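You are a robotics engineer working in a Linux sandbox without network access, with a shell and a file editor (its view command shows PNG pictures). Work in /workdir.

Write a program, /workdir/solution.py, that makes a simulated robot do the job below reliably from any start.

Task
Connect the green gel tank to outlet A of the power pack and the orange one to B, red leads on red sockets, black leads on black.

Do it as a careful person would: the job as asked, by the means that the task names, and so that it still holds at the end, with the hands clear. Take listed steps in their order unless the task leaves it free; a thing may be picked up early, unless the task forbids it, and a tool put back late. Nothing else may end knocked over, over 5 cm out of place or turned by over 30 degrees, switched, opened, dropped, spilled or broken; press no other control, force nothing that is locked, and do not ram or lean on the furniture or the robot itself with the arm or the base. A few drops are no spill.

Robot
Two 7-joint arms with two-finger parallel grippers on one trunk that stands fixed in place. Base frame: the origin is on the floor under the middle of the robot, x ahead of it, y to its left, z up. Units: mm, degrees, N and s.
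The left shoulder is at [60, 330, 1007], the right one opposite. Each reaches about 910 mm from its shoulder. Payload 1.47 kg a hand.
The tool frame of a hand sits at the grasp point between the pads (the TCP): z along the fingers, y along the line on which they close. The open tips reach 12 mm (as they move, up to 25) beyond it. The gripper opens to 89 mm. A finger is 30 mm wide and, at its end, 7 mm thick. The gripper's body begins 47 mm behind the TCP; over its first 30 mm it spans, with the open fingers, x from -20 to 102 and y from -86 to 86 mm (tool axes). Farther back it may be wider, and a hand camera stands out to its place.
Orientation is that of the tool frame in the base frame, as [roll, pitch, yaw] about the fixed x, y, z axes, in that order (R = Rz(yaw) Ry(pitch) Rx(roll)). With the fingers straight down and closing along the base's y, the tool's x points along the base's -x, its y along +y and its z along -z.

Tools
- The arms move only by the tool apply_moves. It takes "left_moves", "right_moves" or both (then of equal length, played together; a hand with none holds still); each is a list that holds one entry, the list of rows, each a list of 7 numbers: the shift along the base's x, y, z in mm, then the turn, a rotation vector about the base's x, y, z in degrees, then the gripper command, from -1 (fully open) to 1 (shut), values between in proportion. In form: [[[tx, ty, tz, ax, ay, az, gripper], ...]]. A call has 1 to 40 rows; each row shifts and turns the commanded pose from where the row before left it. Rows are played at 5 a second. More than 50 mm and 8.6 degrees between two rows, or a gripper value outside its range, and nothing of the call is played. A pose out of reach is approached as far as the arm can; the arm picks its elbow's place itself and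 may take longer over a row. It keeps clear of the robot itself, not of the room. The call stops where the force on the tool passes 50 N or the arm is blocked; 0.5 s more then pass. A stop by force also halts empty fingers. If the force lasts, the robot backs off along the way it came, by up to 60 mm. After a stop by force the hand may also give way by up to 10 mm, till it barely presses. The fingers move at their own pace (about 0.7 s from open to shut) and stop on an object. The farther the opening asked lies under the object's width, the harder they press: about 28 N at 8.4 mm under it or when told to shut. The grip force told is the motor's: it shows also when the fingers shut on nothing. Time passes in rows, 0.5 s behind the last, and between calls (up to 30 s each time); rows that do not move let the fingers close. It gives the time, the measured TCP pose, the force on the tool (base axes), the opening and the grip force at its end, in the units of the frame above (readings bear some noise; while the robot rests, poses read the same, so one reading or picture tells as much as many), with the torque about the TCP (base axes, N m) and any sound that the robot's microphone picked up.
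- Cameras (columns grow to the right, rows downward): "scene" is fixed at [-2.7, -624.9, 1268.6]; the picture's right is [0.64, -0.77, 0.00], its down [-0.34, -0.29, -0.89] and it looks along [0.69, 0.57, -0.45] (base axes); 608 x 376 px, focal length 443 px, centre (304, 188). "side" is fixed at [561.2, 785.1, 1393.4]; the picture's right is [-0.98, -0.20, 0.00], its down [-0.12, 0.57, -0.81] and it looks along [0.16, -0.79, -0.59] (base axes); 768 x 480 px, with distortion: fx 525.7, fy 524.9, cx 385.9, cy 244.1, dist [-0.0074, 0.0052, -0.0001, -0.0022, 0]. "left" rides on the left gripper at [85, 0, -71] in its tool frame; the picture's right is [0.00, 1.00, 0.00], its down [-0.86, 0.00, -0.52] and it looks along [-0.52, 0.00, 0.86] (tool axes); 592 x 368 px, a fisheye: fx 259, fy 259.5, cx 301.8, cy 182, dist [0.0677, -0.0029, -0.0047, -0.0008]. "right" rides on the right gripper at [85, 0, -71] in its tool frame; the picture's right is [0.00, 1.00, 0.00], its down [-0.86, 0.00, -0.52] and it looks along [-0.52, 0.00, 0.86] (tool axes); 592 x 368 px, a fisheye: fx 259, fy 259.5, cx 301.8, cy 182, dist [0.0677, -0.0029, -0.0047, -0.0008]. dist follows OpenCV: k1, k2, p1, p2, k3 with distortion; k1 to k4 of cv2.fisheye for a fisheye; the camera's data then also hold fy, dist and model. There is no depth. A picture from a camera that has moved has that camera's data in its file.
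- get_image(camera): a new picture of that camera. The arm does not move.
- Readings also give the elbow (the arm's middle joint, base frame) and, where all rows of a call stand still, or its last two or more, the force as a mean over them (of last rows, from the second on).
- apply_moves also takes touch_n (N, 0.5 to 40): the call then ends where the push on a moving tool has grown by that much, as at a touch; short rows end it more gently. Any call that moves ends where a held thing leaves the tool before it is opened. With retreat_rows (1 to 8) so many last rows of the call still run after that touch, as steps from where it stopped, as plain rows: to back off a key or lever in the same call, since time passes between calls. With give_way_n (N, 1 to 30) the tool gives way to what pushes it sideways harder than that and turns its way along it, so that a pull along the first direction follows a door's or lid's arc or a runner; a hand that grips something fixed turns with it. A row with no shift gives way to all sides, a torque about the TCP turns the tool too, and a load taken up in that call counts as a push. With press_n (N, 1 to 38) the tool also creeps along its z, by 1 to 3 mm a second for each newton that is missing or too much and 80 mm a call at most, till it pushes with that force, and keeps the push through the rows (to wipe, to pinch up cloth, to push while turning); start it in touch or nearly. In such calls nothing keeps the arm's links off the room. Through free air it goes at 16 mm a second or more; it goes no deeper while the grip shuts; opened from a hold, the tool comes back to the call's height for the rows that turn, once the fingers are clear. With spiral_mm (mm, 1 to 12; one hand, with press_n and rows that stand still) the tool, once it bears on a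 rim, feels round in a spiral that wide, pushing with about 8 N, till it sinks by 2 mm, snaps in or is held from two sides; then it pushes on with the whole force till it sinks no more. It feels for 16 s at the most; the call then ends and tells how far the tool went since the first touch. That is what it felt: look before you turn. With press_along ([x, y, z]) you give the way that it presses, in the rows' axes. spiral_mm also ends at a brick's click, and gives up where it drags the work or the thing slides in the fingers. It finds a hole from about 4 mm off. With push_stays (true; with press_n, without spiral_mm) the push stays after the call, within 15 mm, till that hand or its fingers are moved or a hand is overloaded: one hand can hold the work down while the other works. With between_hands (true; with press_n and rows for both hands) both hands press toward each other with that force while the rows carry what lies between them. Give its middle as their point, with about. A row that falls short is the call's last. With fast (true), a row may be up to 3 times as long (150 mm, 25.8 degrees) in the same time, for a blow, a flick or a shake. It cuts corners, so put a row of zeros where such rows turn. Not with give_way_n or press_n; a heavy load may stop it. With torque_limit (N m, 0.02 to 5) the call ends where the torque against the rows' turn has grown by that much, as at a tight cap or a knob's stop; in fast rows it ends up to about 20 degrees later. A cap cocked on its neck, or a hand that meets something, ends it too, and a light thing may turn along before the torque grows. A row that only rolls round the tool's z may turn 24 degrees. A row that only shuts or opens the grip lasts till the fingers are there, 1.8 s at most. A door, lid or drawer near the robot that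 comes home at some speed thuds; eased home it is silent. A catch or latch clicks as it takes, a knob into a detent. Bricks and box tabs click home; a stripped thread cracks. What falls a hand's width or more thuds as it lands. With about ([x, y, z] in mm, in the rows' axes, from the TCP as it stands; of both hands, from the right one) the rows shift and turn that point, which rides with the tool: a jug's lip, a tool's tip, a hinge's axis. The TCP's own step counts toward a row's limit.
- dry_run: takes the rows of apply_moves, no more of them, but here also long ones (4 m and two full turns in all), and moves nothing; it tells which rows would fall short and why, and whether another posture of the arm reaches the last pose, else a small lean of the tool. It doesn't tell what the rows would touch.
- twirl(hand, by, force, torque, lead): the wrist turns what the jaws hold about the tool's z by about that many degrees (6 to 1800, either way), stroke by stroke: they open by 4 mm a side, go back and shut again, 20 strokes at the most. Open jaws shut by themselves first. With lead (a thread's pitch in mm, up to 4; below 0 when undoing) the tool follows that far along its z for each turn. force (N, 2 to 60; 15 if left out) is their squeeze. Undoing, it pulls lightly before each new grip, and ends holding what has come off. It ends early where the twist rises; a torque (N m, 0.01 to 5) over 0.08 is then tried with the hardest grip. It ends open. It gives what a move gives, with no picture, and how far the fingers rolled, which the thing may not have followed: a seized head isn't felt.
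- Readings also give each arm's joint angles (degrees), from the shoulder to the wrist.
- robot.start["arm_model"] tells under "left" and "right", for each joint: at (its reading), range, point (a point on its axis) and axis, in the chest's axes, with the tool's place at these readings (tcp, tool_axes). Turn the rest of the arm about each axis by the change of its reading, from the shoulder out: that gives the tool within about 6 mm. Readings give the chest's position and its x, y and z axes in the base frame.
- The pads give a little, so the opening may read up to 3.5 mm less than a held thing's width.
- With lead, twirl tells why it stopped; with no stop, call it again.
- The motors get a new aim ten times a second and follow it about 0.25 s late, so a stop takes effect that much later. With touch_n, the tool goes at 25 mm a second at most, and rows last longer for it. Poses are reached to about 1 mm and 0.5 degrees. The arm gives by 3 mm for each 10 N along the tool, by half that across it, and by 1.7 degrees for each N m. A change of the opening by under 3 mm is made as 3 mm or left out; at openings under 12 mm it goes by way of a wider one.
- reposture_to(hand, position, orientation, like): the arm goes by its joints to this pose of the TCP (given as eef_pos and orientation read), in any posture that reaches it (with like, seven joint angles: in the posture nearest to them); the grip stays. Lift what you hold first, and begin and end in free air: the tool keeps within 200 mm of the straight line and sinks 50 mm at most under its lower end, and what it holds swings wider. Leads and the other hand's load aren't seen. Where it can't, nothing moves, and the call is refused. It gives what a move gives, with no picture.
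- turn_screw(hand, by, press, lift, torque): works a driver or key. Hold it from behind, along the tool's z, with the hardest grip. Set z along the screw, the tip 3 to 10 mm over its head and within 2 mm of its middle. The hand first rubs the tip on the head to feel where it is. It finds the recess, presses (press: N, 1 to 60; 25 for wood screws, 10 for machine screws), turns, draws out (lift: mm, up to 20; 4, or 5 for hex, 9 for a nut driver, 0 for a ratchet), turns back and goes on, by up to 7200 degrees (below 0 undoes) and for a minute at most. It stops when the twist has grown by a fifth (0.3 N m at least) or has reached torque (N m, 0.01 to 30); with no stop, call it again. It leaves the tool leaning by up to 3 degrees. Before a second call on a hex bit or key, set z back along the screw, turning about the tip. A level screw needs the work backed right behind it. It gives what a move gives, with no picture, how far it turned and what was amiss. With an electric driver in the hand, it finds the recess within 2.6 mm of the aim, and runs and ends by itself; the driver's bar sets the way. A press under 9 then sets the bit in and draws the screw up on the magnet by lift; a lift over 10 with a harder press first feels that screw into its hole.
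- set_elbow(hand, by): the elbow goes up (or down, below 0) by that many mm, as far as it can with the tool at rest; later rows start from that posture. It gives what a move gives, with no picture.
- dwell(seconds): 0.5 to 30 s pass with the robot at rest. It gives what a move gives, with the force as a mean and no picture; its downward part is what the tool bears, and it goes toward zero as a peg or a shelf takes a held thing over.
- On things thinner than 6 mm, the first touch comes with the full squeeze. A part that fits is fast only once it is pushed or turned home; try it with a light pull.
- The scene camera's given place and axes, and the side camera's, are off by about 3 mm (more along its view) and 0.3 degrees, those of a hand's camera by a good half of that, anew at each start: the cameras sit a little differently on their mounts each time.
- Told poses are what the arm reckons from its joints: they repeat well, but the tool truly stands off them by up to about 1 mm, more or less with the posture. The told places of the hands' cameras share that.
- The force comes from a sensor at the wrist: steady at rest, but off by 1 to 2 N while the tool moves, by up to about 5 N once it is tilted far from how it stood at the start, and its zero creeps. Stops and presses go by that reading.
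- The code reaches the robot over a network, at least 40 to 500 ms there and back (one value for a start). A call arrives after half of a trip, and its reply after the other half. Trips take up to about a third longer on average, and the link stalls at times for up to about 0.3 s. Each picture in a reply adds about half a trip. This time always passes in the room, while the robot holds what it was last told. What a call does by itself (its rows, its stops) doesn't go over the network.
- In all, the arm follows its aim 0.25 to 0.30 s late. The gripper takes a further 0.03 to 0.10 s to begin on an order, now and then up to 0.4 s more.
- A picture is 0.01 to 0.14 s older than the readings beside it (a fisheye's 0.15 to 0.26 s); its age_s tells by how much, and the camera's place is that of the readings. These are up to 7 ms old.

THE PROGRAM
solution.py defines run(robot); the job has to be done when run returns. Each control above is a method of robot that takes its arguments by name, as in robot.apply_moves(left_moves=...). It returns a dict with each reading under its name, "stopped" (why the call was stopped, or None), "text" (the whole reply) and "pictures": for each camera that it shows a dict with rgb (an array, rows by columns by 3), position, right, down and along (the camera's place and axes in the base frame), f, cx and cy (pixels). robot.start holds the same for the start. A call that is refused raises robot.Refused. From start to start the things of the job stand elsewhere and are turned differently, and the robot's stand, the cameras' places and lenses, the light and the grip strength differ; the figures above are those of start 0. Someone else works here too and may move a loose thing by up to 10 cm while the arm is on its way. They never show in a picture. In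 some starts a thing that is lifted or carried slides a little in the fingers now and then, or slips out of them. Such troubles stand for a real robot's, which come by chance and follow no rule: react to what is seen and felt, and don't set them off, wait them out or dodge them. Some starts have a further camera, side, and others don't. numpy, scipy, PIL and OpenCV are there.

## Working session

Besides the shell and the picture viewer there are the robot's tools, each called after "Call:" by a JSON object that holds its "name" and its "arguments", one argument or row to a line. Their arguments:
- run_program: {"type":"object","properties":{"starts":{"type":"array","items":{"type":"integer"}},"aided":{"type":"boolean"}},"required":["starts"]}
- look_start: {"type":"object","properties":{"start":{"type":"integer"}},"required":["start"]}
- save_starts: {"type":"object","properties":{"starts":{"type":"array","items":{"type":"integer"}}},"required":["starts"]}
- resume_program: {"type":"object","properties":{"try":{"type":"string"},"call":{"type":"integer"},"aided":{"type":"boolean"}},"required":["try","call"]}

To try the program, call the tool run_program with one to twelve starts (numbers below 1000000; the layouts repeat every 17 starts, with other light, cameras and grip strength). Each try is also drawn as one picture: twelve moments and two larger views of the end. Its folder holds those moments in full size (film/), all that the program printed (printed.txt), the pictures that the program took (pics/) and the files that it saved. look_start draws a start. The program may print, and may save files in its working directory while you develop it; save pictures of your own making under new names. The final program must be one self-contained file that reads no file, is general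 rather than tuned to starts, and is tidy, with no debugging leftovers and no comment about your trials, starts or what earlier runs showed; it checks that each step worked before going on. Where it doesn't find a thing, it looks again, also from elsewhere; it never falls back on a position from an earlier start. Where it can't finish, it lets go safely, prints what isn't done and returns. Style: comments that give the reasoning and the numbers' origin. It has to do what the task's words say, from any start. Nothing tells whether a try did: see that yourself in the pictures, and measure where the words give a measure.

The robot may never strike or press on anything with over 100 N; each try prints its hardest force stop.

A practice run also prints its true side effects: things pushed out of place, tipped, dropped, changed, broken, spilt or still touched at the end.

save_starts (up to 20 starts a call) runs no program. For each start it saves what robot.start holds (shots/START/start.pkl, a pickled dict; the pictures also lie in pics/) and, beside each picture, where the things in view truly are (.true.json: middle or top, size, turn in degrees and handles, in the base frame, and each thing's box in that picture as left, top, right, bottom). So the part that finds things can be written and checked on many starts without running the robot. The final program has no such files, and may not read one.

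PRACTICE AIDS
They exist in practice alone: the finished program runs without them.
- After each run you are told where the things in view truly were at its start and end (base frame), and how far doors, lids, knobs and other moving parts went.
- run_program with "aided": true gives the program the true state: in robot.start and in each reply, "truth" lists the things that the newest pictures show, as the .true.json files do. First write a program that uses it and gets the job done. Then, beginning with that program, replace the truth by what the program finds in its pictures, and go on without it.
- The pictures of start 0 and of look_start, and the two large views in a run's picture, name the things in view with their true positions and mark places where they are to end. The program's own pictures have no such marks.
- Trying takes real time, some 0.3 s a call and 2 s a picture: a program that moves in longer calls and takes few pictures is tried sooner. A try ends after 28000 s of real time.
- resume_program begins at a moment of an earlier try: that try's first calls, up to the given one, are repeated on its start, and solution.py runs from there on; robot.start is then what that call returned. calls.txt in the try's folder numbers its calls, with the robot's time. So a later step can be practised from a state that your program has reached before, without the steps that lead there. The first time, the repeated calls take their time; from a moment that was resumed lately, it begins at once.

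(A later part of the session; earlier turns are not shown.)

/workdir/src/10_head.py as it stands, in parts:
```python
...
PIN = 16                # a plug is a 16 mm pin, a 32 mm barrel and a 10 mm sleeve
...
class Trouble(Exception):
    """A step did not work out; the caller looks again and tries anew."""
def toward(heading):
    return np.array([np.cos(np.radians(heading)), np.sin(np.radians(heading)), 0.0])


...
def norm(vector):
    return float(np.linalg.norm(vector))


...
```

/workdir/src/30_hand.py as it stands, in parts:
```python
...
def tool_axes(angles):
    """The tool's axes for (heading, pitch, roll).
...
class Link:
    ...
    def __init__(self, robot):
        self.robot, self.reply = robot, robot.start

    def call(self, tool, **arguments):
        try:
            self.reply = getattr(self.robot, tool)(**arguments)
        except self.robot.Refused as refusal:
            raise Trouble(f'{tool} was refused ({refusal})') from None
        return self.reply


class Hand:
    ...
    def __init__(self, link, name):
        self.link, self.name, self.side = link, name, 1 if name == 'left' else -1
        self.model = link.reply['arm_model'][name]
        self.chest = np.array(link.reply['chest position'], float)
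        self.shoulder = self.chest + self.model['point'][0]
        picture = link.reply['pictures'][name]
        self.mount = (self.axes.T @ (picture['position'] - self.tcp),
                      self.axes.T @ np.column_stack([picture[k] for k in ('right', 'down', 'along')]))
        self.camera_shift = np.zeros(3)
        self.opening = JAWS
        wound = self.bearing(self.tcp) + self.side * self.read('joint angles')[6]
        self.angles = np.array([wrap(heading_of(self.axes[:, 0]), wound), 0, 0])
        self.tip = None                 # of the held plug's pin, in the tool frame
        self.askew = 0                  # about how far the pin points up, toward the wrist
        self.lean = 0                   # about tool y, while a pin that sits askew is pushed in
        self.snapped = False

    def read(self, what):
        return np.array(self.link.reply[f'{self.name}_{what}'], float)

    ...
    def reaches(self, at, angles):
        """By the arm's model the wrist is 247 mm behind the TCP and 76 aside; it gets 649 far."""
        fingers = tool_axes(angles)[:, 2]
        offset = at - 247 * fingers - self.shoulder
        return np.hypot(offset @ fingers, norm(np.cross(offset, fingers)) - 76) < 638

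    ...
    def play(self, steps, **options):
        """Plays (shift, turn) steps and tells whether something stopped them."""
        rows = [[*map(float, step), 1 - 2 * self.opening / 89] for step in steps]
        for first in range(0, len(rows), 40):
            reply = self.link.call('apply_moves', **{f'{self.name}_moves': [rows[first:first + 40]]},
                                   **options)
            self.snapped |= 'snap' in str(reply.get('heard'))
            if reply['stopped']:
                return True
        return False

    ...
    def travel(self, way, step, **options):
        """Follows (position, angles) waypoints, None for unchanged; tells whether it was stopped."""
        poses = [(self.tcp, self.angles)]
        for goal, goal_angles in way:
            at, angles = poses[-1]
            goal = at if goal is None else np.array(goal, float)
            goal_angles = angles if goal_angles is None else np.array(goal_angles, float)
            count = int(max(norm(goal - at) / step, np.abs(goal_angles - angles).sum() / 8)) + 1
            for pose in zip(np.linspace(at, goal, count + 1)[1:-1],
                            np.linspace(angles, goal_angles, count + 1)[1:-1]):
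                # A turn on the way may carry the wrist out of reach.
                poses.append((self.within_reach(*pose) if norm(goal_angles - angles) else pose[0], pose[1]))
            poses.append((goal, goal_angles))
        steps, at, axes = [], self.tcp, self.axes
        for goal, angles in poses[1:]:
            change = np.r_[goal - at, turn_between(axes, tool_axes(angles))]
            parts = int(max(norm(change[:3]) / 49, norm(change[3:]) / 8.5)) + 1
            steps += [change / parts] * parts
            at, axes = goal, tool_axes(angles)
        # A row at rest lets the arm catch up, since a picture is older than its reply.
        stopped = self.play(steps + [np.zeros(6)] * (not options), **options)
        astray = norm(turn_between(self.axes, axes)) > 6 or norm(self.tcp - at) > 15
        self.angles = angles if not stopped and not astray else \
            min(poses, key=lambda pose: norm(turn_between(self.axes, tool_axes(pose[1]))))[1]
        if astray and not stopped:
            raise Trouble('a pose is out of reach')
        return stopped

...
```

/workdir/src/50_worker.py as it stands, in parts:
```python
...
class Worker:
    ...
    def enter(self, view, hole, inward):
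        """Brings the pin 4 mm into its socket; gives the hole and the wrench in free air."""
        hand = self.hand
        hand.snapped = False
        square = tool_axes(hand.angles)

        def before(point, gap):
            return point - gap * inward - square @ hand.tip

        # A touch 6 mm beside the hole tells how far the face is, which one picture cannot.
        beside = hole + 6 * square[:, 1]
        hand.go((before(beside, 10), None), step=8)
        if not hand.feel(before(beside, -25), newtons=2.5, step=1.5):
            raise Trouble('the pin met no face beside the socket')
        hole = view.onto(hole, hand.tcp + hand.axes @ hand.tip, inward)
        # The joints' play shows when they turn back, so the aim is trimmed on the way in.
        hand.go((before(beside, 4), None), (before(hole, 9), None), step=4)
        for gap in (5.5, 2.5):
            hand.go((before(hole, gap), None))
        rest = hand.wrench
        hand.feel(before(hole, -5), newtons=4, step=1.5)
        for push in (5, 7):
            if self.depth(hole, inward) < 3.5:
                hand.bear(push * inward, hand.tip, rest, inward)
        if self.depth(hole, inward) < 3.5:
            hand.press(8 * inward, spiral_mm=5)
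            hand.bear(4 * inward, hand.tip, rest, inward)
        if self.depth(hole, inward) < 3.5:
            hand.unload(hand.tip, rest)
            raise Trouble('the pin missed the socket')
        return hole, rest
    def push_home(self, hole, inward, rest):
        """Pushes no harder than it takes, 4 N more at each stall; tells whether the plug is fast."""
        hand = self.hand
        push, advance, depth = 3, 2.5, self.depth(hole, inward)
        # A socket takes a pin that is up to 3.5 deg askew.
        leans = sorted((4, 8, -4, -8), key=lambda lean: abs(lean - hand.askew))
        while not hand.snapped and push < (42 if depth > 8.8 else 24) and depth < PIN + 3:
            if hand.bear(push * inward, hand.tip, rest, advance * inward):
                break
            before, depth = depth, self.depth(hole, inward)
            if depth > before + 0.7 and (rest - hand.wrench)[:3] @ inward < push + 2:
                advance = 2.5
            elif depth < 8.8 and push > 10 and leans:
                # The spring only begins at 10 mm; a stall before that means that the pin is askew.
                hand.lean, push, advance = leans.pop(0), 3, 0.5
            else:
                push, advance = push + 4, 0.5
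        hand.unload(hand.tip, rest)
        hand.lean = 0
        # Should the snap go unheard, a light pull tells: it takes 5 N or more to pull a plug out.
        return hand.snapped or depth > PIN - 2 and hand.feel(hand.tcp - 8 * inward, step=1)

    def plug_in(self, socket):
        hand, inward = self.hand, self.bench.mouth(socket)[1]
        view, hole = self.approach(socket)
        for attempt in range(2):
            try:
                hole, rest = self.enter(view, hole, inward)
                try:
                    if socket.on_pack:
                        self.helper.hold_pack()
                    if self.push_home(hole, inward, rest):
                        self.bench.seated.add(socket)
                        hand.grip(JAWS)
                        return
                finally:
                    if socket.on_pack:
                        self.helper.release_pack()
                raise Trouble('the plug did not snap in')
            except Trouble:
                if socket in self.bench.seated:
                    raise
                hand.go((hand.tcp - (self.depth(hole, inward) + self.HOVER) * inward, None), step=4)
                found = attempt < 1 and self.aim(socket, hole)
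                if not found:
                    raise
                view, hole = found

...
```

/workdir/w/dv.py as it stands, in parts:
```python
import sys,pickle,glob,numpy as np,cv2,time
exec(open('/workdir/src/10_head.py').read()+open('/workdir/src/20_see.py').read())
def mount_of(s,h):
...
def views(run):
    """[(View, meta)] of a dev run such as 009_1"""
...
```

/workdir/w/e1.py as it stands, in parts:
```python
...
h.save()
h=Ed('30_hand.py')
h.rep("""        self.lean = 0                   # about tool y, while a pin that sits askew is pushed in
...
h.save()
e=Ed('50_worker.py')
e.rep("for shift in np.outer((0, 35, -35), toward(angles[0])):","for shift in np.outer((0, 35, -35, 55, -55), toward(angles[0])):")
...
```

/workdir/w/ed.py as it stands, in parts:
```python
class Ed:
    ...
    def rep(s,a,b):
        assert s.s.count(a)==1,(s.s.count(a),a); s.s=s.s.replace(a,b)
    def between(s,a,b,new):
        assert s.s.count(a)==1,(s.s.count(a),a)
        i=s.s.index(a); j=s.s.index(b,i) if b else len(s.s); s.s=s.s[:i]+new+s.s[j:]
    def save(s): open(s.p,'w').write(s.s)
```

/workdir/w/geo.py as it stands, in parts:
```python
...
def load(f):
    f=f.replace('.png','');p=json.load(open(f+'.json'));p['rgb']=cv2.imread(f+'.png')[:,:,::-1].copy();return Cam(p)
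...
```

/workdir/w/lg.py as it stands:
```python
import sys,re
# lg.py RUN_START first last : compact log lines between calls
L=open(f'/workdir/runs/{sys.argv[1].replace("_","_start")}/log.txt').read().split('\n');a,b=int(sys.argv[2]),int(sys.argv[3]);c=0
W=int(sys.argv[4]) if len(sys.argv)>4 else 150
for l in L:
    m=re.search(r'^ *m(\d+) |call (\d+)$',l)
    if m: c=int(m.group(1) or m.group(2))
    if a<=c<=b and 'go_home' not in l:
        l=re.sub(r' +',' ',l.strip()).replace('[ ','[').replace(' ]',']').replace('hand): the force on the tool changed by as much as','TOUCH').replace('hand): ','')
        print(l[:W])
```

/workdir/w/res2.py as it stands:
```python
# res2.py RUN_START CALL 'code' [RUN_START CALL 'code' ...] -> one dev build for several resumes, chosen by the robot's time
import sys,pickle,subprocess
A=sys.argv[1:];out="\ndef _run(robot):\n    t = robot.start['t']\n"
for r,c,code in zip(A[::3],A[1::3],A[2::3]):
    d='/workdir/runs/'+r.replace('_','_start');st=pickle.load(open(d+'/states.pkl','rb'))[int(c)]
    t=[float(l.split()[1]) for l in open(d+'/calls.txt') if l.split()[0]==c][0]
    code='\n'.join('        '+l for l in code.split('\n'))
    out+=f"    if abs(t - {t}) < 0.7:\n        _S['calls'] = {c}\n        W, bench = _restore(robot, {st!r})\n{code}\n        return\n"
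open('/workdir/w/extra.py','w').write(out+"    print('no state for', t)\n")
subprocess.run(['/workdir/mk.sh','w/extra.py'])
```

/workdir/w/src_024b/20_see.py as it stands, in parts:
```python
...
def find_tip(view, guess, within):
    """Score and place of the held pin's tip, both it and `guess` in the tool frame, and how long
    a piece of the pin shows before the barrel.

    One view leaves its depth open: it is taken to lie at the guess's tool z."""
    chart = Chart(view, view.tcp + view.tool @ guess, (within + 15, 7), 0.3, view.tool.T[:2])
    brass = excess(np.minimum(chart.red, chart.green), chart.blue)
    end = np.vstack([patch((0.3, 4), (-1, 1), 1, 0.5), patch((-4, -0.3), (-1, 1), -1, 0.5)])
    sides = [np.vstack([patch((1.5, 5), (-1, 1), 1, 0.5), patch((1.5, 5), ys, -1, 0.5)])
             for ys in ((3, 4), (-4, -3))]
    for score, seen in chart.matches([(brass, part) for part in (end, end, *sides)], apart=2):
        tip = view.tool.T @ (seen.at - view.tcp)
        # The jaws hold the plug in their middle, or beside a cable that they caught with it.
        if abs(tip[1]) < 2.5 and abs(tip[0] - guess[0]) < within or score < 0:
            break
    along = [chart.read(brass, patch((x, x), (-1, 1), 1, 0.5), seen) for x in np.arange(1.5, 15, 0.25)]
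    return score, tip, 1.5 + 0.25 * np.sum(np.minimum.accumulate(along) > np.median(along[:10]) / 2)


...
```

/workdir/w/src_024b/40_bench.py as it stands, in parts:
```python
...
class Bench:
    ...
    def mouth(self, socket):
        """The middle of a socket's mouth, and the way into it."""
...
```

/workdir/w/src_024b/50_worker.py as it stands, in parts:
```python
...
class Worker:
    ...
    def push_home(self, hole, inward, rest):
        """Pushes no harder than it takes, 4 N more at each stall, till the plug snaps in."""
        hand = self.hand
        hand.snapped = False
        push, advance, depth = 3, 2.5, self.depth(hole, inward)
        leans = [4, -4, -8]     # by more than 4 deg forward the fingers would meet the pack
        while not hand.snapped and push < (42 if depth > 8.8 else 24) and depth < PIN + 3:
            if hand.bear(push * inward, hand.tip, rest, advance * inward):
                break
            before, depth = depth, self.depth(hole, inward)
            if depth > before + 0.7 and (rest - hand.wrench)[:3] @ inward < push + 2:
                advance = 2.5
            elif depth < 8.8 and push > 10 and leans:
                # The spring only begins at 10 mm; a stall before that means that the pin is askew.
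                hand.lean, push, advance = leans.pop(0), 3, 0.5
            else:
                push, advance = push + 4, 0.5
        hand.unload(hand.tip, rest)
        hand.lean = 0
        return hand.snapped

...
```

```bash
cd /workdir && python3 w/lg.py 026_102012 118 145 200 | sed -E 's/ J \[[^]]*\]//' | cut -c1-150
```

```text
m118 r t255 14 [734.8 -24.5 861.6] F [0.1 -0.2 0.] w 0.0 TOUCH
m119 r t256 3 [734.3 -24.5 861.5] F [3.6 0.1 11.8] w 0.0
m120 r t258 3 [734.4 -24.3 861.6] F [8.4 -0.1 24.1] w 0.0
m121 r t260 10 [734.4 -24.3 861.6] F [8.8 0. 23.7] w 0.0 push_stays
> push_home left [652.9 41.9 774.5] [1. 0.1 0.] [-0.7 0.5 0.1 -0.1 -0.1 -0.] call 121
m122 l t262 3 [609.6 37.1 794.3] F [-10.2 2.6 2.7] w 10.8 O [9.5 0.1 23.2] [734.3 -24.3 861.6]
m123 l t263 3 [609.6 37. 794.1] F [-8.2 -0.4 1.3] w 10.8 O [9.2 0.2 23.4] [734.3 -24.3 861.6]
m124 l t264 3 [610.5 37. 794.3] F [-12.5 -0.4 0.3] w 10.8 O [9.2 0. 23.6] [734.3 -24.3 861.6]
m125 l t265 3 [610.9 37.5 794.2] F [-15.2 0.1 1.1] w 10.8 O [10. 0.3 23.2] [734.3 -24.3 861.6]
m126 l t266 3 [615.9 38. 799.1] F [0.2 -1.6 -2.9] w 10.8 O [8.5 -0.1 23.8] [734.3 -24.3 861.6] lean8
m127 l t268 3 [617.4 38. 799.3] F [-5.6 0.3 -0.3] w 10.8 O [8.8 0.1 23.7] [734.3 -24.3 861.6] lean8
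m128 l t269 3 [617.5 38.1 799.2] F [-7.1 -0.1 1.3] w 10.8 O [9.4 0. 23.6] [734.3 -24.3 861.6] lean8
m129 l t270 3 [618.2 38.2 799.] F [-8.9 1. 1.2] w 10.8 O [9.2 0. 23.4] [734.3 -24.3 861.6] lean8
m130 l t271 3 [618.6 38. 799.1] F [-10.9 0.6 1.9] w 10.8 O [9.3 -0.1 23.5] [734.3 -24.3 861.6] lean8
m131 l t272 3 [619. 38.2 799.] F [-11.6 -1.1 -0.7] w 10.8 O [9.6 0.2 23.3] [734.3 -24.3 861.6] lean8
m132 l t274 3 [621.5 38.9 798.8] F [-11.5 -2.5 -2.4] w 10.8 O [9.1 0.2 23.5] [734.1 -24.3 861.6] lean8
m133 l t275 3 [623.2 38.7 798.8] F [-17.9 0.3 0.5] w 10.8 O [9.5 0. 23.3] [734.1 -24.3 861.6] lean8 snap
m134 l t276 3 [623.3 38.8 799.1] F [-3.5 0.3 3.7] w 10.8 O [8.2 -0.4 23.9] [734.1 -24.3 861.6] lean8
m135 l t277 3 [623.1 38.7 799.] F [3.5 -1.3 -2.5] w 10.8 O [8.4 -0.1 23.8] [734.1 -24.3 861.6] lean8
< push_home True
m136 l t279 1 [622.9 38.7 799.3] F [-0.5 0.4 0.6] w 22.0 O [8.6 -0.3 23.8] [734.1 -24.3 861.6]
> release_pack right call 136
m137 r t281 7 [734.8 -24.4 861.5] F [-0.1 -0.3 0.3] w 0.0
m138 r t282 3 [734.9 -24.6 861.5] F [-0.1 -0.3 -0.2] w 0.0
m139 r t286 18 [543. -342.8 1029.6] F [0. -0.4 -0.1] w 22.0
> withdraw left (green black True) call 139
m140 l t288 5 [625.1 38.1 844.7] F [-0.5 0. 0.3] w 22.0
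m141 l t292 10 [624.5 38.2 939.9] F [-0.8 -0.1 0.3] w 22.0
= haul left ([625.1 38.1 939.6] None) -> True
m142 l t299 30 [542.6 297. 1029.] F [-1.5 -0.3 -0.3] w 22.0
real 134.52
```

```bash
cd /workdir && cat > w/e2.py <<'E'
import sys; sys.path.insert(0,'/workdir/w')
from ed import Ed
h=Ed('20_see.py')
h.rep("np.arange(1.5, 15, 0.25)","np.arange(1.5, 18, 0.25)")
h.save()
h=Ed('30_hand.py')
h.rep("""        self.robot, self.reply = robot, robot.start
""","""        self.robot, self.reply = robot, robot.start
        self.snapped = False            # whether a plug has been heard going home
""")
h.rep("""            raise Trouble(f'{tool} was refused ({refusal})') from None
""","""            raise Trouble(f'{tool} was refused ({refusal})') from None
        self.snapped |= 'snap' in str(self.reply.get('heard'))
""")
h.rep("""is pushed in
        self.snapped = False
""","""is pushed in
""")
h.rep("""            self.snapped |= 'snap' in str(reply.get('heard'))
""","")
h.rep("""        poses = [(self.tcp, self.angles)]
""","""        poses, self.lean = [(self.tcp, self.angles)], 0
""")
h.save()
e=Ed('50_worker.py')
e.rep("        hand.snapped = False\n","        hand.link.snapped = False\n")
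e.rep("""        for push in (5, 7):
""","""        # A pin that points up by 7 deg or more jams right in the mouth.
        hand.lean = min(hand.askew - 2, 8) if hand.askew > 5 else 0
        for push in (3, 5, 7):
""")
e.rep('''        """Pushes no harder than it takes, 4 N more at each stall; tells whether the plug is fast."""''','''        """Pushes no harder than it takes, 4 N more at each stall, till the plug snaps in.

        Only the snap tells: a pin that jams in a pack that gives seems to go as deep."""''')
e.rep("""        leans = sorted((4, 8, -4, -8), key=lambda lean: abs(lean - hand.askew))
        while not hand.snapped and""","""        leans = sorted((lean for lean in range(-8, 9, 4) if abs(lean - hand.lean) > 2),
                       key=lambda lean: abs(lean - hand.askew))
        while not hand.link.snapped and""")
e.between("        hand.lean = 0\n        # Should the snap","    def plug_in","        return hand.link.snapped\n\n")
e.save()
E
python3 w/e2.py && grep -n "snapped" src/*.py && python3 w/res2.py 027_119002 270 's=Socket("green","black",True); W[0].plug_in(s); W[0].withdraw(s); print(bench.seated)' \
 024_119001 115 's=Socket("green","red",True); W[0].plug_in(s); W[0].withdraw(s); print(bench.seated)' \
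 024_102010 101 's=Socket("green","red",True); W[0].plug_in(s); W[0].withdraw(s); print(bench.seated)'; grep "abs(t -" w/extra.py; head -3 runs/027_start119002/calls.txt
```

```text
src/30_hand.py:22:        self.snapped = False            # whether a plug has been heard going home
src/30_hand.py:29:        self.snapped |= 'snap' in str(self.reply.get('heard'))
src/50_worker.py:558:        hand.link.snapped = False
src/50_worker.py:598:        while not hand.link.snapped and push < (42 if depth > 8.8 else 24) and depth < PIN + 3:
src/50_worker.py:610:        return hand.link.snapped
1586 solution.py
    if abs(t - 575.0) < 0.7:
    if abs(t - 251.1) < 0.7:
    if abs(t - 229.1) < 0.7:
1 1.8 s apply_moves
2 3.3 s apply_moves
3 9.3 s apply_moves
```

Call:
{"name": "resume_program", "arguments": {
  "try": "027_start119002",
  "call": 270,
  "aided": true
}}

```text
start 119002: the program ran to its end; ended at 645 s after 40 calls; force stops 0; side effects: none; picture: runs/028_start119002/film.png
truly, at the start (base frame, mm): red lead middle [787.0, 304.0, 743.0]; red banana plug middle [637.0, 260.0, 746.0], turned -83.0 degrees; red banana plug middle [636.0, 300.0, 746.0], turned -87.0 degrees; black lead middle [728.0, 312.0, 744.0]; black banana plug middle [575.0, 343.0, 746.0], turned -112.0 degrees; black banana plug middle [593.0, 387.0, 746.0], turned -110.0 degrees; black lead middle [777.0, -348.0, 742.0]; black banana plug middle [640.0, -276.0, 746.0], turned -109.0 degrees; black banana plug middle [625.0, -318.0, 746.0], turned -109.0 degrees; red lead middle [710.0, -502.0, 727.0]; red banana plug middle [588.0, -416.0, 746.0], turned -121.0 degrees; red banana plug middle [565.0, -455.0, 746.0], turned -121.0 degrees; electrophoresis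 tank middle [666.0, -187.0, 780.0], turned -179.0 degrees; electrophoresis tank middle [671.0, 157.0, 780.0], turned -179.0 degrees; gel power pack middle [727.0, -13.0, 787.0], turned -88.0 degrees
truly, at the end (base frame, mm): red lead middle [570.0, 142.0, 797.0]; red banana plug middle [598.0, 163.0, 834.0], turned -156.0 degrees; red banana plug middle [637.0, 9.0, 780.0], turned 93.0 degrees; black lead middle [615.0, 148.0, 829.0]; black banana plug middle [748.0, 159.0, 835.0], turned -26.0 degrees; black banana plug middle [637.0, 51.0, 780.0], turned 90.0 degrees; black lead middle [777.0, -348.0, 742.0]; black banana plug middle [640.0, -276.0, 746.0], turned -109.0 degrees; black banana plug middle [625.0, -318.0, 746.0], turned -109.0 degrees; red lead middle [710.0, -502.0, 727.0]; red banana plug middle [588.0, -416.0, 746.0], turned -121.0 degrees; red banana plug middle [565.0, -455.0, 746.0], turned -121.0 degrees; electrophoresis tank middle [673.0, 161.0, 780.0], turned 179.0 degrees; electrophoresis tank middle [666.0, -187.0, 780.0], turned -179.0 degrees; gel power pack middle [727.0, -13.0, 787.0], turned -88.0 degrees
{Socket(tank='green', colour='red', on_pack=True), Socket(tank='green', colour='black', on_pack=False), Socket(tank='green', colour='black', on_pack=True), Socket(tank='green', colour='red', on_pack=False)}
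```

Call:
{"name": "resume_program", "arguments": {
  "try": "024_start119001",
  "call": 115,
  "aided": true
}}

```text
start 119001: the program ran to its end; ended at 336 s after 38 calls; force stops 0; side effects: gel lead red a is still touched; picture: runs/029_start119001/film.png
truly, at the start (base frame, mm): red lead middle [764.0, 190.0, 742.0]; red banana plug middle [613.0, 156.0, 746.0], turned -86.0 degrees; red banana plug middle [610.0, 201.0, 746.0], turned -86.0 degrees; black lead middle [811.0, 375.0, 742.0]; black banana plug middle [667.0, 317.0, 746.0], turned -76.0 degrees; black banana plug middle [657.0, 361.0, 746.0], turned -76.0 degrees; black lead middle [754.0, -416.0, 743.0]; black banana plug middle [600.0, -409.0, 746.0], turned -88.0 degrees; black banana plug middle [605.0, -451.0, 746.0], turned -78.0 degrees; red lead middle [814.0, -428.0, 745.0]; red banana plug middle [683.0, -505.0, 746.0], turned -55.0 degrees; red banana plug middle [706.0, -541.0, 746.0], turned -48.0 degrees; electrophoresis tank middle [676.0, -319.0, 780.0], turned -179.0 degrees; gel power pack middle [725.0, -131.0, 787.0], turned -91.0 degrees; electrophoresis tank middle [678.0, 60.0, 780.0], turned 174.0 degrees
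truly, at the end (base frame, mm): red lead middle [596.0, 44.0, 818.0]; red banana plug middle [604.0, 67.0, 835.0], turned -126.0 degrees; red banana plug middle [592.0, -91.0, 781.0], turned 107.0 degrees; black lead middle [811.0, 375.0, 742.0]; black banana plug middle [667.0, 317.0, 746.0], turned -76.0 degrees; black banana plug middle [657.0, 361.0, 746.0], turned -76.0 degrees; black lead middle [754.0, -416.0, 743.0]; black banana plug middle [600.0, -409.0, 746.0], turned -88.0 degrees; black banana plug middle [605.0, -451.0, 746.0], turned -78.0 degrees; red lead middle [814.0, -428.0, 745.0]; red banana plug middle [683.0, -505.0, 746.0], turned -55.0 degrees; red banana plug middle [706.0, -541.0, 746.0], turned -48.0 degrees; gel power pack middle [725.0, -131.0, 787.0], turned -91.0 degrees; electrophoresis tank middle [678.0, 60.0, 780.0], turned 174.0 degrees; electrophoresis tank middle [676.0, -319.0, 780.0], turned -179.0 degrees; wiring chart middle [971.0, -15.0, 891.0], turned -91.0 degrees
ile "solution.py", line 1565, in run
    try: _run(_R(robot))
         ~~~~^^^^^^^^^^^
  File "solution.py", line 1579, in _run
    s=Socket("green","red",True); W[0].plug_in(s); W[0].withdraw(s); print(bench.seated)
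                                  ~~~~~~~~~~~~^^^
  File "solution.py", line 1359, in plug_in
    hole, rest = self.enter(view, hole, inward)
                 ~~~~~~~~~~^^^^^^^^^^^^^^^^^^^^
  File "solution.py", line 1514, in g
    r = fn(*a, **k)
  File "solution.py", line 1328, in enter
    raise Trouble('the pin missed the socket')
<run_path>.Trouble: the pin missed the socket
```

Call:
{"name": "resume_program", "arguments": {
  "try": "024_start102010",
  "call": 101,
  "aided": true
}}

```text
start 102010: the program ran to its end; ended at 304 s after 41 calls; force stops 0; side effects: none; picture: runs/030_start102010/film.png
truly, at the start (base frame, mm): red lead middle [806.0, 266.0, 742.0]; red banana plug middle [653.0, 251.0, 746.0], turned -93.0 degrees; red banana plug middle [655.0, 296.0, 746.0], turned -93.0 degrees; black lead middle [780.0, 408.0, 742.0]; black banana plug middle [629.0, 376.0, 746.0], turned -86.0 degrees; black banana plug middle [626.0, 421.0, 746.0], turned -86.0 degrees; black lead middle [814.0, -291.0, 742.0]; black banana plug middle [661.0, -316.0, 746.0], turned -73.0 degrees; black banana plug middle [674.0, -358.0, 746.0], turned -73.0 degrees; red lead middle [735.0, -462.0, 742.0]; red banana plug middle [596.0, -394.0, 746.0], turned -108.0 degrees; red banana plug middle [583.0, -437.0, 746.0], turned -108.0 degrees; electrophoresis tank middle [665.0, -205.0, 780.0], turned 180.0 degrees; gel power pack middle [713.0, -30.0, 787.0], turned -95.0 degrees; electrophoresis tank middle [645.0, 154.0, 780.0], turned 180.0 degrees
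truly, at the end (base frame, mm): red lead middle [572.0, 140.0, 820.0]; red banana plug middle [570.0, 154.0, 835.0], turned -138.0 degrees; red banana plug middle [628.0, 4.0, 780.0], turned 83.0 degrees; black lead middle [780.0, 408.0, 742.0]; black banana plug middle [629.0, 376.0, 746.0], turned -86.0 degrees; black banana plug middle [626.0, 421.0, 746.0], turned -86.0 degrees; black lead middle [814.0, -291.0, 742.0]; black banana plug middle [661.0, -316.0, 746.0], turned -73.0 degrees; black banana plug middle [674.0, -358.0, 746.0], turned -73.0 degrees; red lead middle [735.0, -462.0, 742.0]; red banana plug middle [596.0, -394.0, 746.0], turned -108.0 degrees; red banana plug middle [583.0, -437.0, 746.0], turned -108.0 degrees; electrophoresis tank middle [645.0, 154.0, 780.0], turned 180.0 degrees; electrophoresis tank middle [665.0, -205.0, 780.0], turned 180.0 degrees; gel power pack middle [713.0, -30.0, 787.0], turned -95.0 degrees
{Socket(tank='green', colour='red', on_pack=False), Socket(tank='green', colour='red', on_pack=True)}
```

```bash
cd /workdir && python3 w/lg.py 029_119001 115 155 200 | sed -E 's/ J \[[^]]*\]//' | sed -E 's/^(v[0-9]+ [a-z]+).*/\1/' | cut -c1-170; python3 w/lg.py 028_119002 278 304 200 | sed -E 's/ J \[[^]]*\]//; s/ O \[.*\]//' | cut -c1-110
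```

```text
> approach left (green red True) call 115
m116 r t252 4 [543.6 -444. 1030.8] F [0. 0.2 -0.1] w 22.1
v1 right
= find_pack v1 [718.7 -123.3 834.7] (190 200) -> (0.43 ([724.7 -126.8 834.7] -1.30))
m118 l t254 2 [573.1 -97.2 931.2] F [0.1 0.2 -0.3] w 10.8
m119 l t260 13 [573.6 -96.6 801.9] F [0.4 0.1 0.] w 10.8
m120 l t262 5 [593.7 -97.4 801.3] F [0.2 0.1 -0.2] w 10.8
v2 left
held truth centre in tool [-5.4 -0.5 16.7] tilt 98
= find_tip v2 [-31.9 -0.7 19.1] 16 -> (0.16 [-43.4 -1.4 19.1] 16.50)
= find_hole v2 [650.3 -99.1 782.7] [1. -0. 0.] -> (0.39 [650.2 -103.9 777.9] red)
m122 l t263 4 [581.4 -100.7 797.6] F [0.3 0.2 -0.1] w 10.8
v3 left
held truth centre in tool [-5.5 0.1 16.7] tilt 98
= find_tip v3 [-43.4 -1.4 19.1] 16 -> (0.21 [-41.7 -0.3 19.1] 14.75)
= find_hole v3 [650.2 -103.9 777.9] [1. -0. 0.] -> (0.41 [650.2 -104.2 777.8] red)
< approach (v3 [650.2 -104.2 777.8])
> enter left v3 [650.2 -104.2 777.8] [1. -0. 0.] call 123
m124 l t265 4 [599.2 -96.8 796.4] F [0.3 0. -0.2] w 10.8
m125 l t268 23 [616.3 -97.3 796.6] F [-0.2 -0.1 -0.3] w 10.8 TOUCH
m126 l t270 7 [607.2 -102.5 793.] F [0.3 -0.1 -0.3] w 10.8
m127 l t271 2 [610.5 -103.3 791.8] F [0.1 0. -0.3] w 10.8
m128 l t272 2 [614.2 -103. 791.9] F [0.2 -0.1 -0.3] w 10.8
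m129 l t274 5 [617.9 -103.1 792.6] F [0.2 0.1 -0.3] w 10.8 TOUCH
m130 l t275 3 [619.5 -102. 795.5] F [0.1 -1.8 -1.3] w 10.8 lean7
m131 l t276 3 [618.2 -100.6 796.3] F [-1.9 -2.6 -1.8] w 10.8 lean7
m132 l t278 3 [617.8 -97.4 797.3] F [-0.5 -0.2 -0.4] w 10.8 lean7
m133 l t290 10 [617.9 -97. 797.1] F [-2. -0.6 -0.1] w 10.8 spiral_mm lean7
m134 l t292 3 [618. -95.1 797.8] F [-1.2 -0.4 0.1] w 10.8 lean7
m135 l t293 3 [613.7 -93.9 797.2] F [0.5 0.1 -0.4] w 10.8 lean7
m136 l t294 3 [614.8 -93.2 797.8] F [0.3 0. -0.2] w 10.8 lean7
!! enter Trouble('the pin missed the socket') at 136
m137 l t297 9 [586.4 -92.2 798.2] F [0.3 0. -0.2] w 10.8
m138 l t298 3 [583.4 -102.2 796.6] F [0.3 0. -0.2] w 10.8
v4 left
held truth centre in tool [-5.7 0.4 16.7] tilt 98
= find_tip v4 [-41.7 -0.3 19.1] 16 -> (0.21 [-42.1 -0.4 19.1] 15.00)
= find_hole v4 [650.2 -104.2 777.8] [1. -0. 0.] -> (0.52 [650.2 -104.2 777.6] red)
> enter left v4 [650.2 -104.2 777.6] [1. -0. 0.] call 139
m140 l t300 3 [598.2 -97. 796.7] F [0.3 0.1 -0.2] w 10.8
m141 l t303 24 [616.3 -97.2 796.1] F [-0.1 0. -0.5] w 10.8 TOUCH
m142 l t305 8 [607.3 -102.8 792.4] F [0.1 0.1 -0.3] w 10.8
m143 l t306 2 [610.3 -102.3 792.5] F [0.2 0.1 -0.2] w 10.8
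m144 l t307 2 [613.9 -103.3 791.3] F [0.2 0.1 -0.2] w 10.8
m145 l t309 5 [619. -102.6 792.5] F [-0.2 0. -0.3] w 10.8 TOUCH
m146 l t310 3 [620.3 -102.2 795.1] F [0.2 -2.8 -1.4] w 10.8 lean8
m147 l t312 3 [618.2 -100.7 796.1] F [-1.9 -2.3 -0.2] w 10.8 lean8
m148 l t313 3 [617.8 -97.9 797.1] F [-1.9 -0.6 -0.4] w 10.8 lean8
m149 l t330 10 [617.9 -97.6 797.1] F [-4. -0.9 0.4] w 10.8 spiral_mm lean8
m150 l t331 3 [617.9 -95.5 797.6] F [-0.6 0. -0.5] w 10.8 lean8
m151 l t332 3 [615.5 -93.7 797.8] F [0.4 0. -0.4] w 10.8 lean8
m152 l t334 3 [613.7 -92.9 797.7] F [0.4 -0.2 -0.3] w 10.8 lean8
!! enter Trouble('the pin missed the socket') at 152
m153 l t336 8 [586.3 -91.4 797.8] F [0.4 -0.1 -0.1] w 10.8
Traceback (most recent call last):
File "solution.py", line 1565, in run
try: _run(_R(robot))
~~~~^^^^^^^^^^^
File "solution.py", line 1579, in _run
s=Socket("green","red",True); W[0].plug_in(s); W[0].withdraw(s); print(bench.seated)
~~~~~~~~~~~~^^^
File "solution.py", line 1359, in plug_in
hole, rest = self.enter(view, hole, inward)
~~~~~~~~~~^^^^^^^^^^^^^^^^^^^^
File "solution.py", line 1514, in g
r = fn(*a, **k)
File "solution.py", line 1328, in enter
raise Trouble('the pin missed the socket')
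<run_path>.Trouble: the pin missed the socket

real 191.07

> enter left v3 [647.7 52.1 779.5] [1. 0. 0.] call 278
m279 l t588 3 [607.7 55.9 796.8] F [0.3 0.5 0.3] w 10.9
m280 l t590 24 [615.4 55.9 797.] F [-0.3 0. 0.3] w 10.9 TOUCH
m281 l t592 5 [607. 50.8 797.6] F [0.5 0.3 0.4] w 10.9
m282 l t592 2 [609.7 50.8 797.9] F [0.3 0.3 0.4] w 10.9
m283 l t594 2 [613. 50.5 798.4] F [0.6 0.6 0.3] w 10.9
m284 l t595 6 [615.4 50.4 796.8] F [0.1 0.3 0.3] w 10.9 TOUCH
m285 l t596 3 [617.8 51.1 799.] F [-0.6 -0.3 1.3] w 10.9
m286 l t597 3 [619.9 50.9 799.3] F [-3.8 1.2 0.6] w 10.9
< enter ([645.8 52. 780.8] [0.6 0.6 0.3 -0.1 0.1 -0.])
> hold_pack right call 286
m287 r t601 14 [743.3 -21.6 893.1] F [1.2 -0.4 -0.7] w 0.0
m288 r t604 14 [742.1 -21.7 862.8] F [0.7 -0.5 0.1] w 0.0 TOUCH
m289 r t605 3 [741.3 -21.7 863.] F [6.6 -0.2 11.] w 0.0
m290 r t606 3 [741.2 -21.7 862.9] F [9.2 0.4 23.3] w 0.0
m291 r t609 10 [741.1 -21.7 862.9] F [9.4 0.2 23.5] w 0.0 push_stays
> push_home left [645.8 52. 780.8] [1. 0. 0.] [0.6 0.6 0.3 -0.1 0.1 -0.] call 291
m292 l t610 3 [620.9 50.9 799.5] F [-6. 1.2 2.3] w 10.9
m293 l t611 3 [623.5 51.2 799.8] F [-2.6 -0.6 -1.7] w 10.9
m294 l t612 3 [625.2 51.1 799.4] F [-8.3 0.5 0.1] w 10.9
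m295 l t614 3 [625.6 51. 799.4] F [-10.7 1.8 2.4] w 10.9
m296 l t615 3 [625.9 51.2 799.6] F [-10.8 -0.1 -0.2] w 10.9
m297 l t616 3 [626.4 51.1 799.6] F [-15.8 0.6 0.7] w 10.9
m298 l t617 3 [627. 51.3 799.5] F [-19.2 0.6 1.] w 10.9
m299 l t618 3 [629.9 51.9 799.1] F [-14.8 -2.3 -3.2] w 10.9
m300 l t620 3 [631.4 51.7 799.4] F [-26.5 1.1 1.3] w 10.9 snap
m301 l t621 4 [631.4 51.8 799.5] F [2.2 -1.9 -0.7] w 10.9
m302 l t622 3 [631.4 51.7 799.4] F [-0.1 2.3 2.1] w 10.9
< push_home True
m303 l t623 1 [631.1 50.6 798.6] F [0.4 0.3 0.4] w 22.1
> release_pack right call 303
m304 r t625 7 [741.6 -21.7 863.2] F [1.1 -0.6 -0.5] w 0.0
```

```bash
cd /workdir && python3 w/lg.py 029_119001 129 133 200 | cut -c1-120; cat > w/rs.py <<'E'
import json,glob,pickle
exec(open('/workdir/src/10_head.py').read()+open('/workdir/src/20_see.py').read()+open('/workdir/src/30_hand.py').read())
for k in range(17):
    T=[t for f in glob.glob(f'/workdir/shots/{k}/**/*.true.json',recursive=True) for t in (lambda j:j if isinstance(j,list) else j.get('things',[]))(json.load(open(f)))]
    p=[t for t in T if 'power' in t['name']][0];c=np.array(p['centre'],float);h=p['yaw']+90
    s=pickle.load(open(f'/workdir/shots/{k}/start.pkl','rb'));o=[]
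    for name,side in (('left',1),('right',-1)):
        sh=np.array(s['chest position'])+s['arm_model'][name]['point'][0]
        for off in (68,26):
            m=c-75*toward(h)+side*off*toward(h+90);m[2]=782
            r=[]
            for lean,roll in ((0,0),(8,0),(8,10),(8,15)):
                A=tool_axes((h-180*side,lean,roll*side));at=m+16*toward(h)-A@[-36,0,19];f=A[:,2];d=at-247*f-sh
                r.append(int(np.hypot(d@f,norm(np.cross(d,f))-76)))
            o.append(r)
    print(k,c[:2],int(h),o)
E
python3 w/rs.py
```

```text
m129 l t274 5 [617.9 -103.1 792.6] F [0.2 0.1 -0.3] w 10.8 J [32 62 11 50 -11 68 -140] TOUCH
m130 l t275 3 [619.5 -102. 795.5] F [0.1 -1.8 -1.3] w 10.8 J [35 76 10 24 -7 84 -143] lean7
m131 l t276 3 [618.2 -100.6 796.3] F [-1.9 -2.6 -1.8] w 10.8 J [34 75 10 25 -7 84 -143] lean7
m132 l t278 3 [617.8 -97.4 797.3] F [-0.5 -0.2 -0.4] w 10.8 J [34 76 10 24 -6 85 -143] lean7
m133 l t290 10 [617.9 -97. 797.1] F [-2. -0.6 -0.1] w 10.8 J [34 76 10 24 -6 85 -143] spiral_mm lean7
0 [719. -16.] 3 [[553, 587, 565, 555], [575, 608, 583, 572], [542, 579, 564, 557], [557, 593, 576, 567]]
1 [ 725. -131.] -1 [[617, 650, 625, 613], [641, 673, 646, 633], [509, 547, 537, 532], [521, 558, 545, 539]]Traceback (most recent call last):
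  File "/workdir/w/rs.py", line 5, in <module>
    p=[t for t in T if 'power' in t['name']][0];c=np.array(p['centre'],float);h=p['yaw']+90
      ~~~~~~~~~~~~~~~~~~~~~~~~~~~~~~~~~~~~~~^^^
IndexError: list index out of range
```

```bash
cd /workdir && python3 - <<'E'
s=open('w/rs.py').read()
s=s.replace("""    p=[t for t in T if 'power' in t['name']][0];""","""    T+=[t for d in glob.glob('/workdir/runs/0[12]*_start*/views.pkl') if int(d.split('_start')[1].split('/')[0])%17==k for m in pickle.load(open(d,'rb'))[:8] for t in m['truth'] or []]
    p=[t for t in T if 'power' in t['name']][0];""")
open('w/rs.py','w').write(s)
E
python3 w/rs.py
```

```text
0 [719. -16.] 3 [[553, 587, 565, 555], [575, 608, 583, 572], [542, 579, 564, 557], [557, 593, 576, 567]]
1 [ 725. -131.] -1 [[617, 650, 625, 613], [641, 673, 646, 633], [509, 547, 537, 532], [521, 558, 545, 539]]
2 [727. -13.] 2 [[559, 594, 573, 563], [580, 613, 590, 579], [550, 586, 570, 563], [566, 602, 583, 575]]
3 [721.  40.] 0 [[533, 569, 553, 546], [550, 585, 566, 558], [566, 601, 580, 570], [587, 621, 597, 586]]
4 [731. -18.] 1 [[565, 600, 580, 571], [585, 619, 597, 586], [551, 588, 571, 564], [568, 603, 584, 576]]
5 [725. -16.] -4 [[561, 597, 581, 574], [577, 613, 594, 586], [545, 579, 558, 549], [565, 599, 576, 565]]
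6 [731. -25.] 3 [[568, 602, 579, 569], [590, 623, 598, 586], [549, 587, 572, 566], [564, 600, 584, 576]]
7 [728.  71.] -1 [[530, 567, 554, 549], [544, 580, 564, 557], [588, 621, 598, 587], [610, 643, 617, 605]]
8 [725. -20.] 0 [[561, 596, 576, 567], [580, 615, 592, 582], [544, 580, 563, 555], [562, 597, 577, 568]]
9 [730. -32.] -3 [[572, 608, 590, 582], [590, 625, 604, 595], [543, 579, 560, 551], [562, 597, 575, 565]]
10 [713. -30.] -5 [[557, 593, 577, 569], [573, 609, 590, 581], [528, 562, 541, 531], [549, 582, 558, 547]]
11 [718. -24.] -3 [[558, 593, 576, 568], [575, 610, 590, 581], [535, 570, 550, 541], [555, 589, 567, 556]]
12 [724. -19.] 6 [[558, 591, 566, 555], [582, 614, 587, 574], [547, 584, 573, 567], [560, 597, 582, 575]]
13 [728. -21.] -1 [[564, 600, 581, 572], [583, 618, 597, 587], [546, 582, 564, 556], [564, 599, 579, 569]]
14 [725. -13.] -1 [[558, 594, 576, 567], [577, 612, 591, 581], [547, 582, 564, 555], [565, 600, 579, 569]]
15 [720. -26.] 1 [[559, 593, 572, 563], [580, 613, 590, 579], [538, 574, 558, 551], [554, 590, 571, 562]]
16 [711.  21.] -7 [[535, 573, 562, 557], [547, 584, 570, 564], [548, 580, 554, 542], [573, 604, 576, 563]]
```

```bash
cd /workdir && cat > w/e3.py <<'E'
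import sys; sys.path.insert(0,'/workdir/w')
from ed import Ed
e=Ed('50_worker.py')
e.between("        mouth, inward = self.bench.mouth(socket)\n        if socket.on_pack:\n            angles","    def draw_out",'''        hand, (mouth, inward) = self.hand, self.bench.mouth(socket)

        def pose(gap, *angles):
            return mouth - gap * inward - tool_axes(angles) @ hand.tip, angles

        if not socket.on_pack:
            return pose(gap, 0, 90, -self.TANK_ROLL * hand.side)
        # Each degree of roll about the pin adds 2.5 mm of reach; some has to be left for a lean.
        heading, rolls = self.bench.pack.heading - 180 * hand.side, hand.side * np.arange(0, 20, 5)
        roll = next((roll for roll in rolls if hand.reaches(*pose(-PIN, heading, 8, roll))), rolls[-1])
        return pose(gap, heading, 0, roll)

''')
e.save()
E
python3 w/e3.py && python3 w/res2.py 024_119001 115 's=Socket("green","red",True); W[0].plug_in(s); W[0].withdraw(s); print(bench.seated)'
```

```text
1581 solution.py
```

Call:
{"name": "resume_program", "arguments": {
  "try": "024_start119001",
  "call": 115,
  "aided": true
}}

```text
start 119001: the program ran to its end; ended at 383 s after 77 calls; force stops 0; side effects: none; picture: runs/031_start119001/film.png
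truly, at the start (base frame, mm): red lead middle [764.0, 190.0, 742.0]; red banana plug middle [613.0, 156.0, 746.0], turned -86.0 degrees; red banana plug middle [610.0, 201.0, 746.0], turned -86.0 degrees; black lead middle [811.0, 375.0, 742.0]; black banana plug middle [667.0, 317.0, 746.0], turned -76.0 degrees; black banana plug middle [657.0, 361.0, 746.0], turned -76.0 degrees; black lead middle [754.0, -416.0, 743.0]; black banana plug middle [600.0, -409.0, 746.0], turned -88.0 degrees; black banana plug middle [605.0, -451.0, 746.0], turned -78.0 degrees; red lead middle [814.0, -428.0, 745.0]; red banana plug middle [683.0, -505.0, 746.0], turned -55.0 degrees; red banana plug middle [706.0, -541.0, 746.0], turned -48.0 degrees; electrophoresis tank middle [676.0, -319.0, 780.0], turned -179.0 degrees; gel power pack middle [725.0, -131.0, 787.0], turned -91.0 degrees; electrophoresis tank middle [678.0, 60.0, 780.0], turned 174.0 degrees
truly, at the end (base frame, mm): red lead middle [615.0, 41.0, 819.0]; red banana plug middle [604.0, 67.0, 835.0], turned -126.0 degrees; red banana plug middle [642.0, -96.0, 780.0], turned 87.0 degrees; black lead middle [811.0, 375.0, 742.0]; black banana plug middle [667.0, 317.0, 746.0], turned -76.0 degrees; black banana plug middle [657.0, 361.0, 746.0], turned -76.0 degrees; black lead middle [754.0, -416.0, 743.0]; black banana plug middle [600.0, -409.0, 746.0], turned -88.0 degrees; black banana plug middle [605.0, -451.0, 746.0], turned -78.0 degrees; red lead middle [814.0, -428.0, 745.0]; red banana plug middle [683.0, -505.0, 746.0], turned -55.0 degrees; red banana plug middle [706.0, -541.0, 746.0], turned -48.0 degrees; electrophoresis tank middle [676.0, -319.0, 780.0], turned -179.0 degrees; electrophoresis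 tank middle [678.0, 60.0, 780.0], turned 174.0 degrees; gel power pack middle [728.0, -127.0, 787.0], turned -94.0 degrees
{Socket(tank='green', colour='red', on_pack=False), Socket(tank='green', colour='red', on_pack=True)}
```

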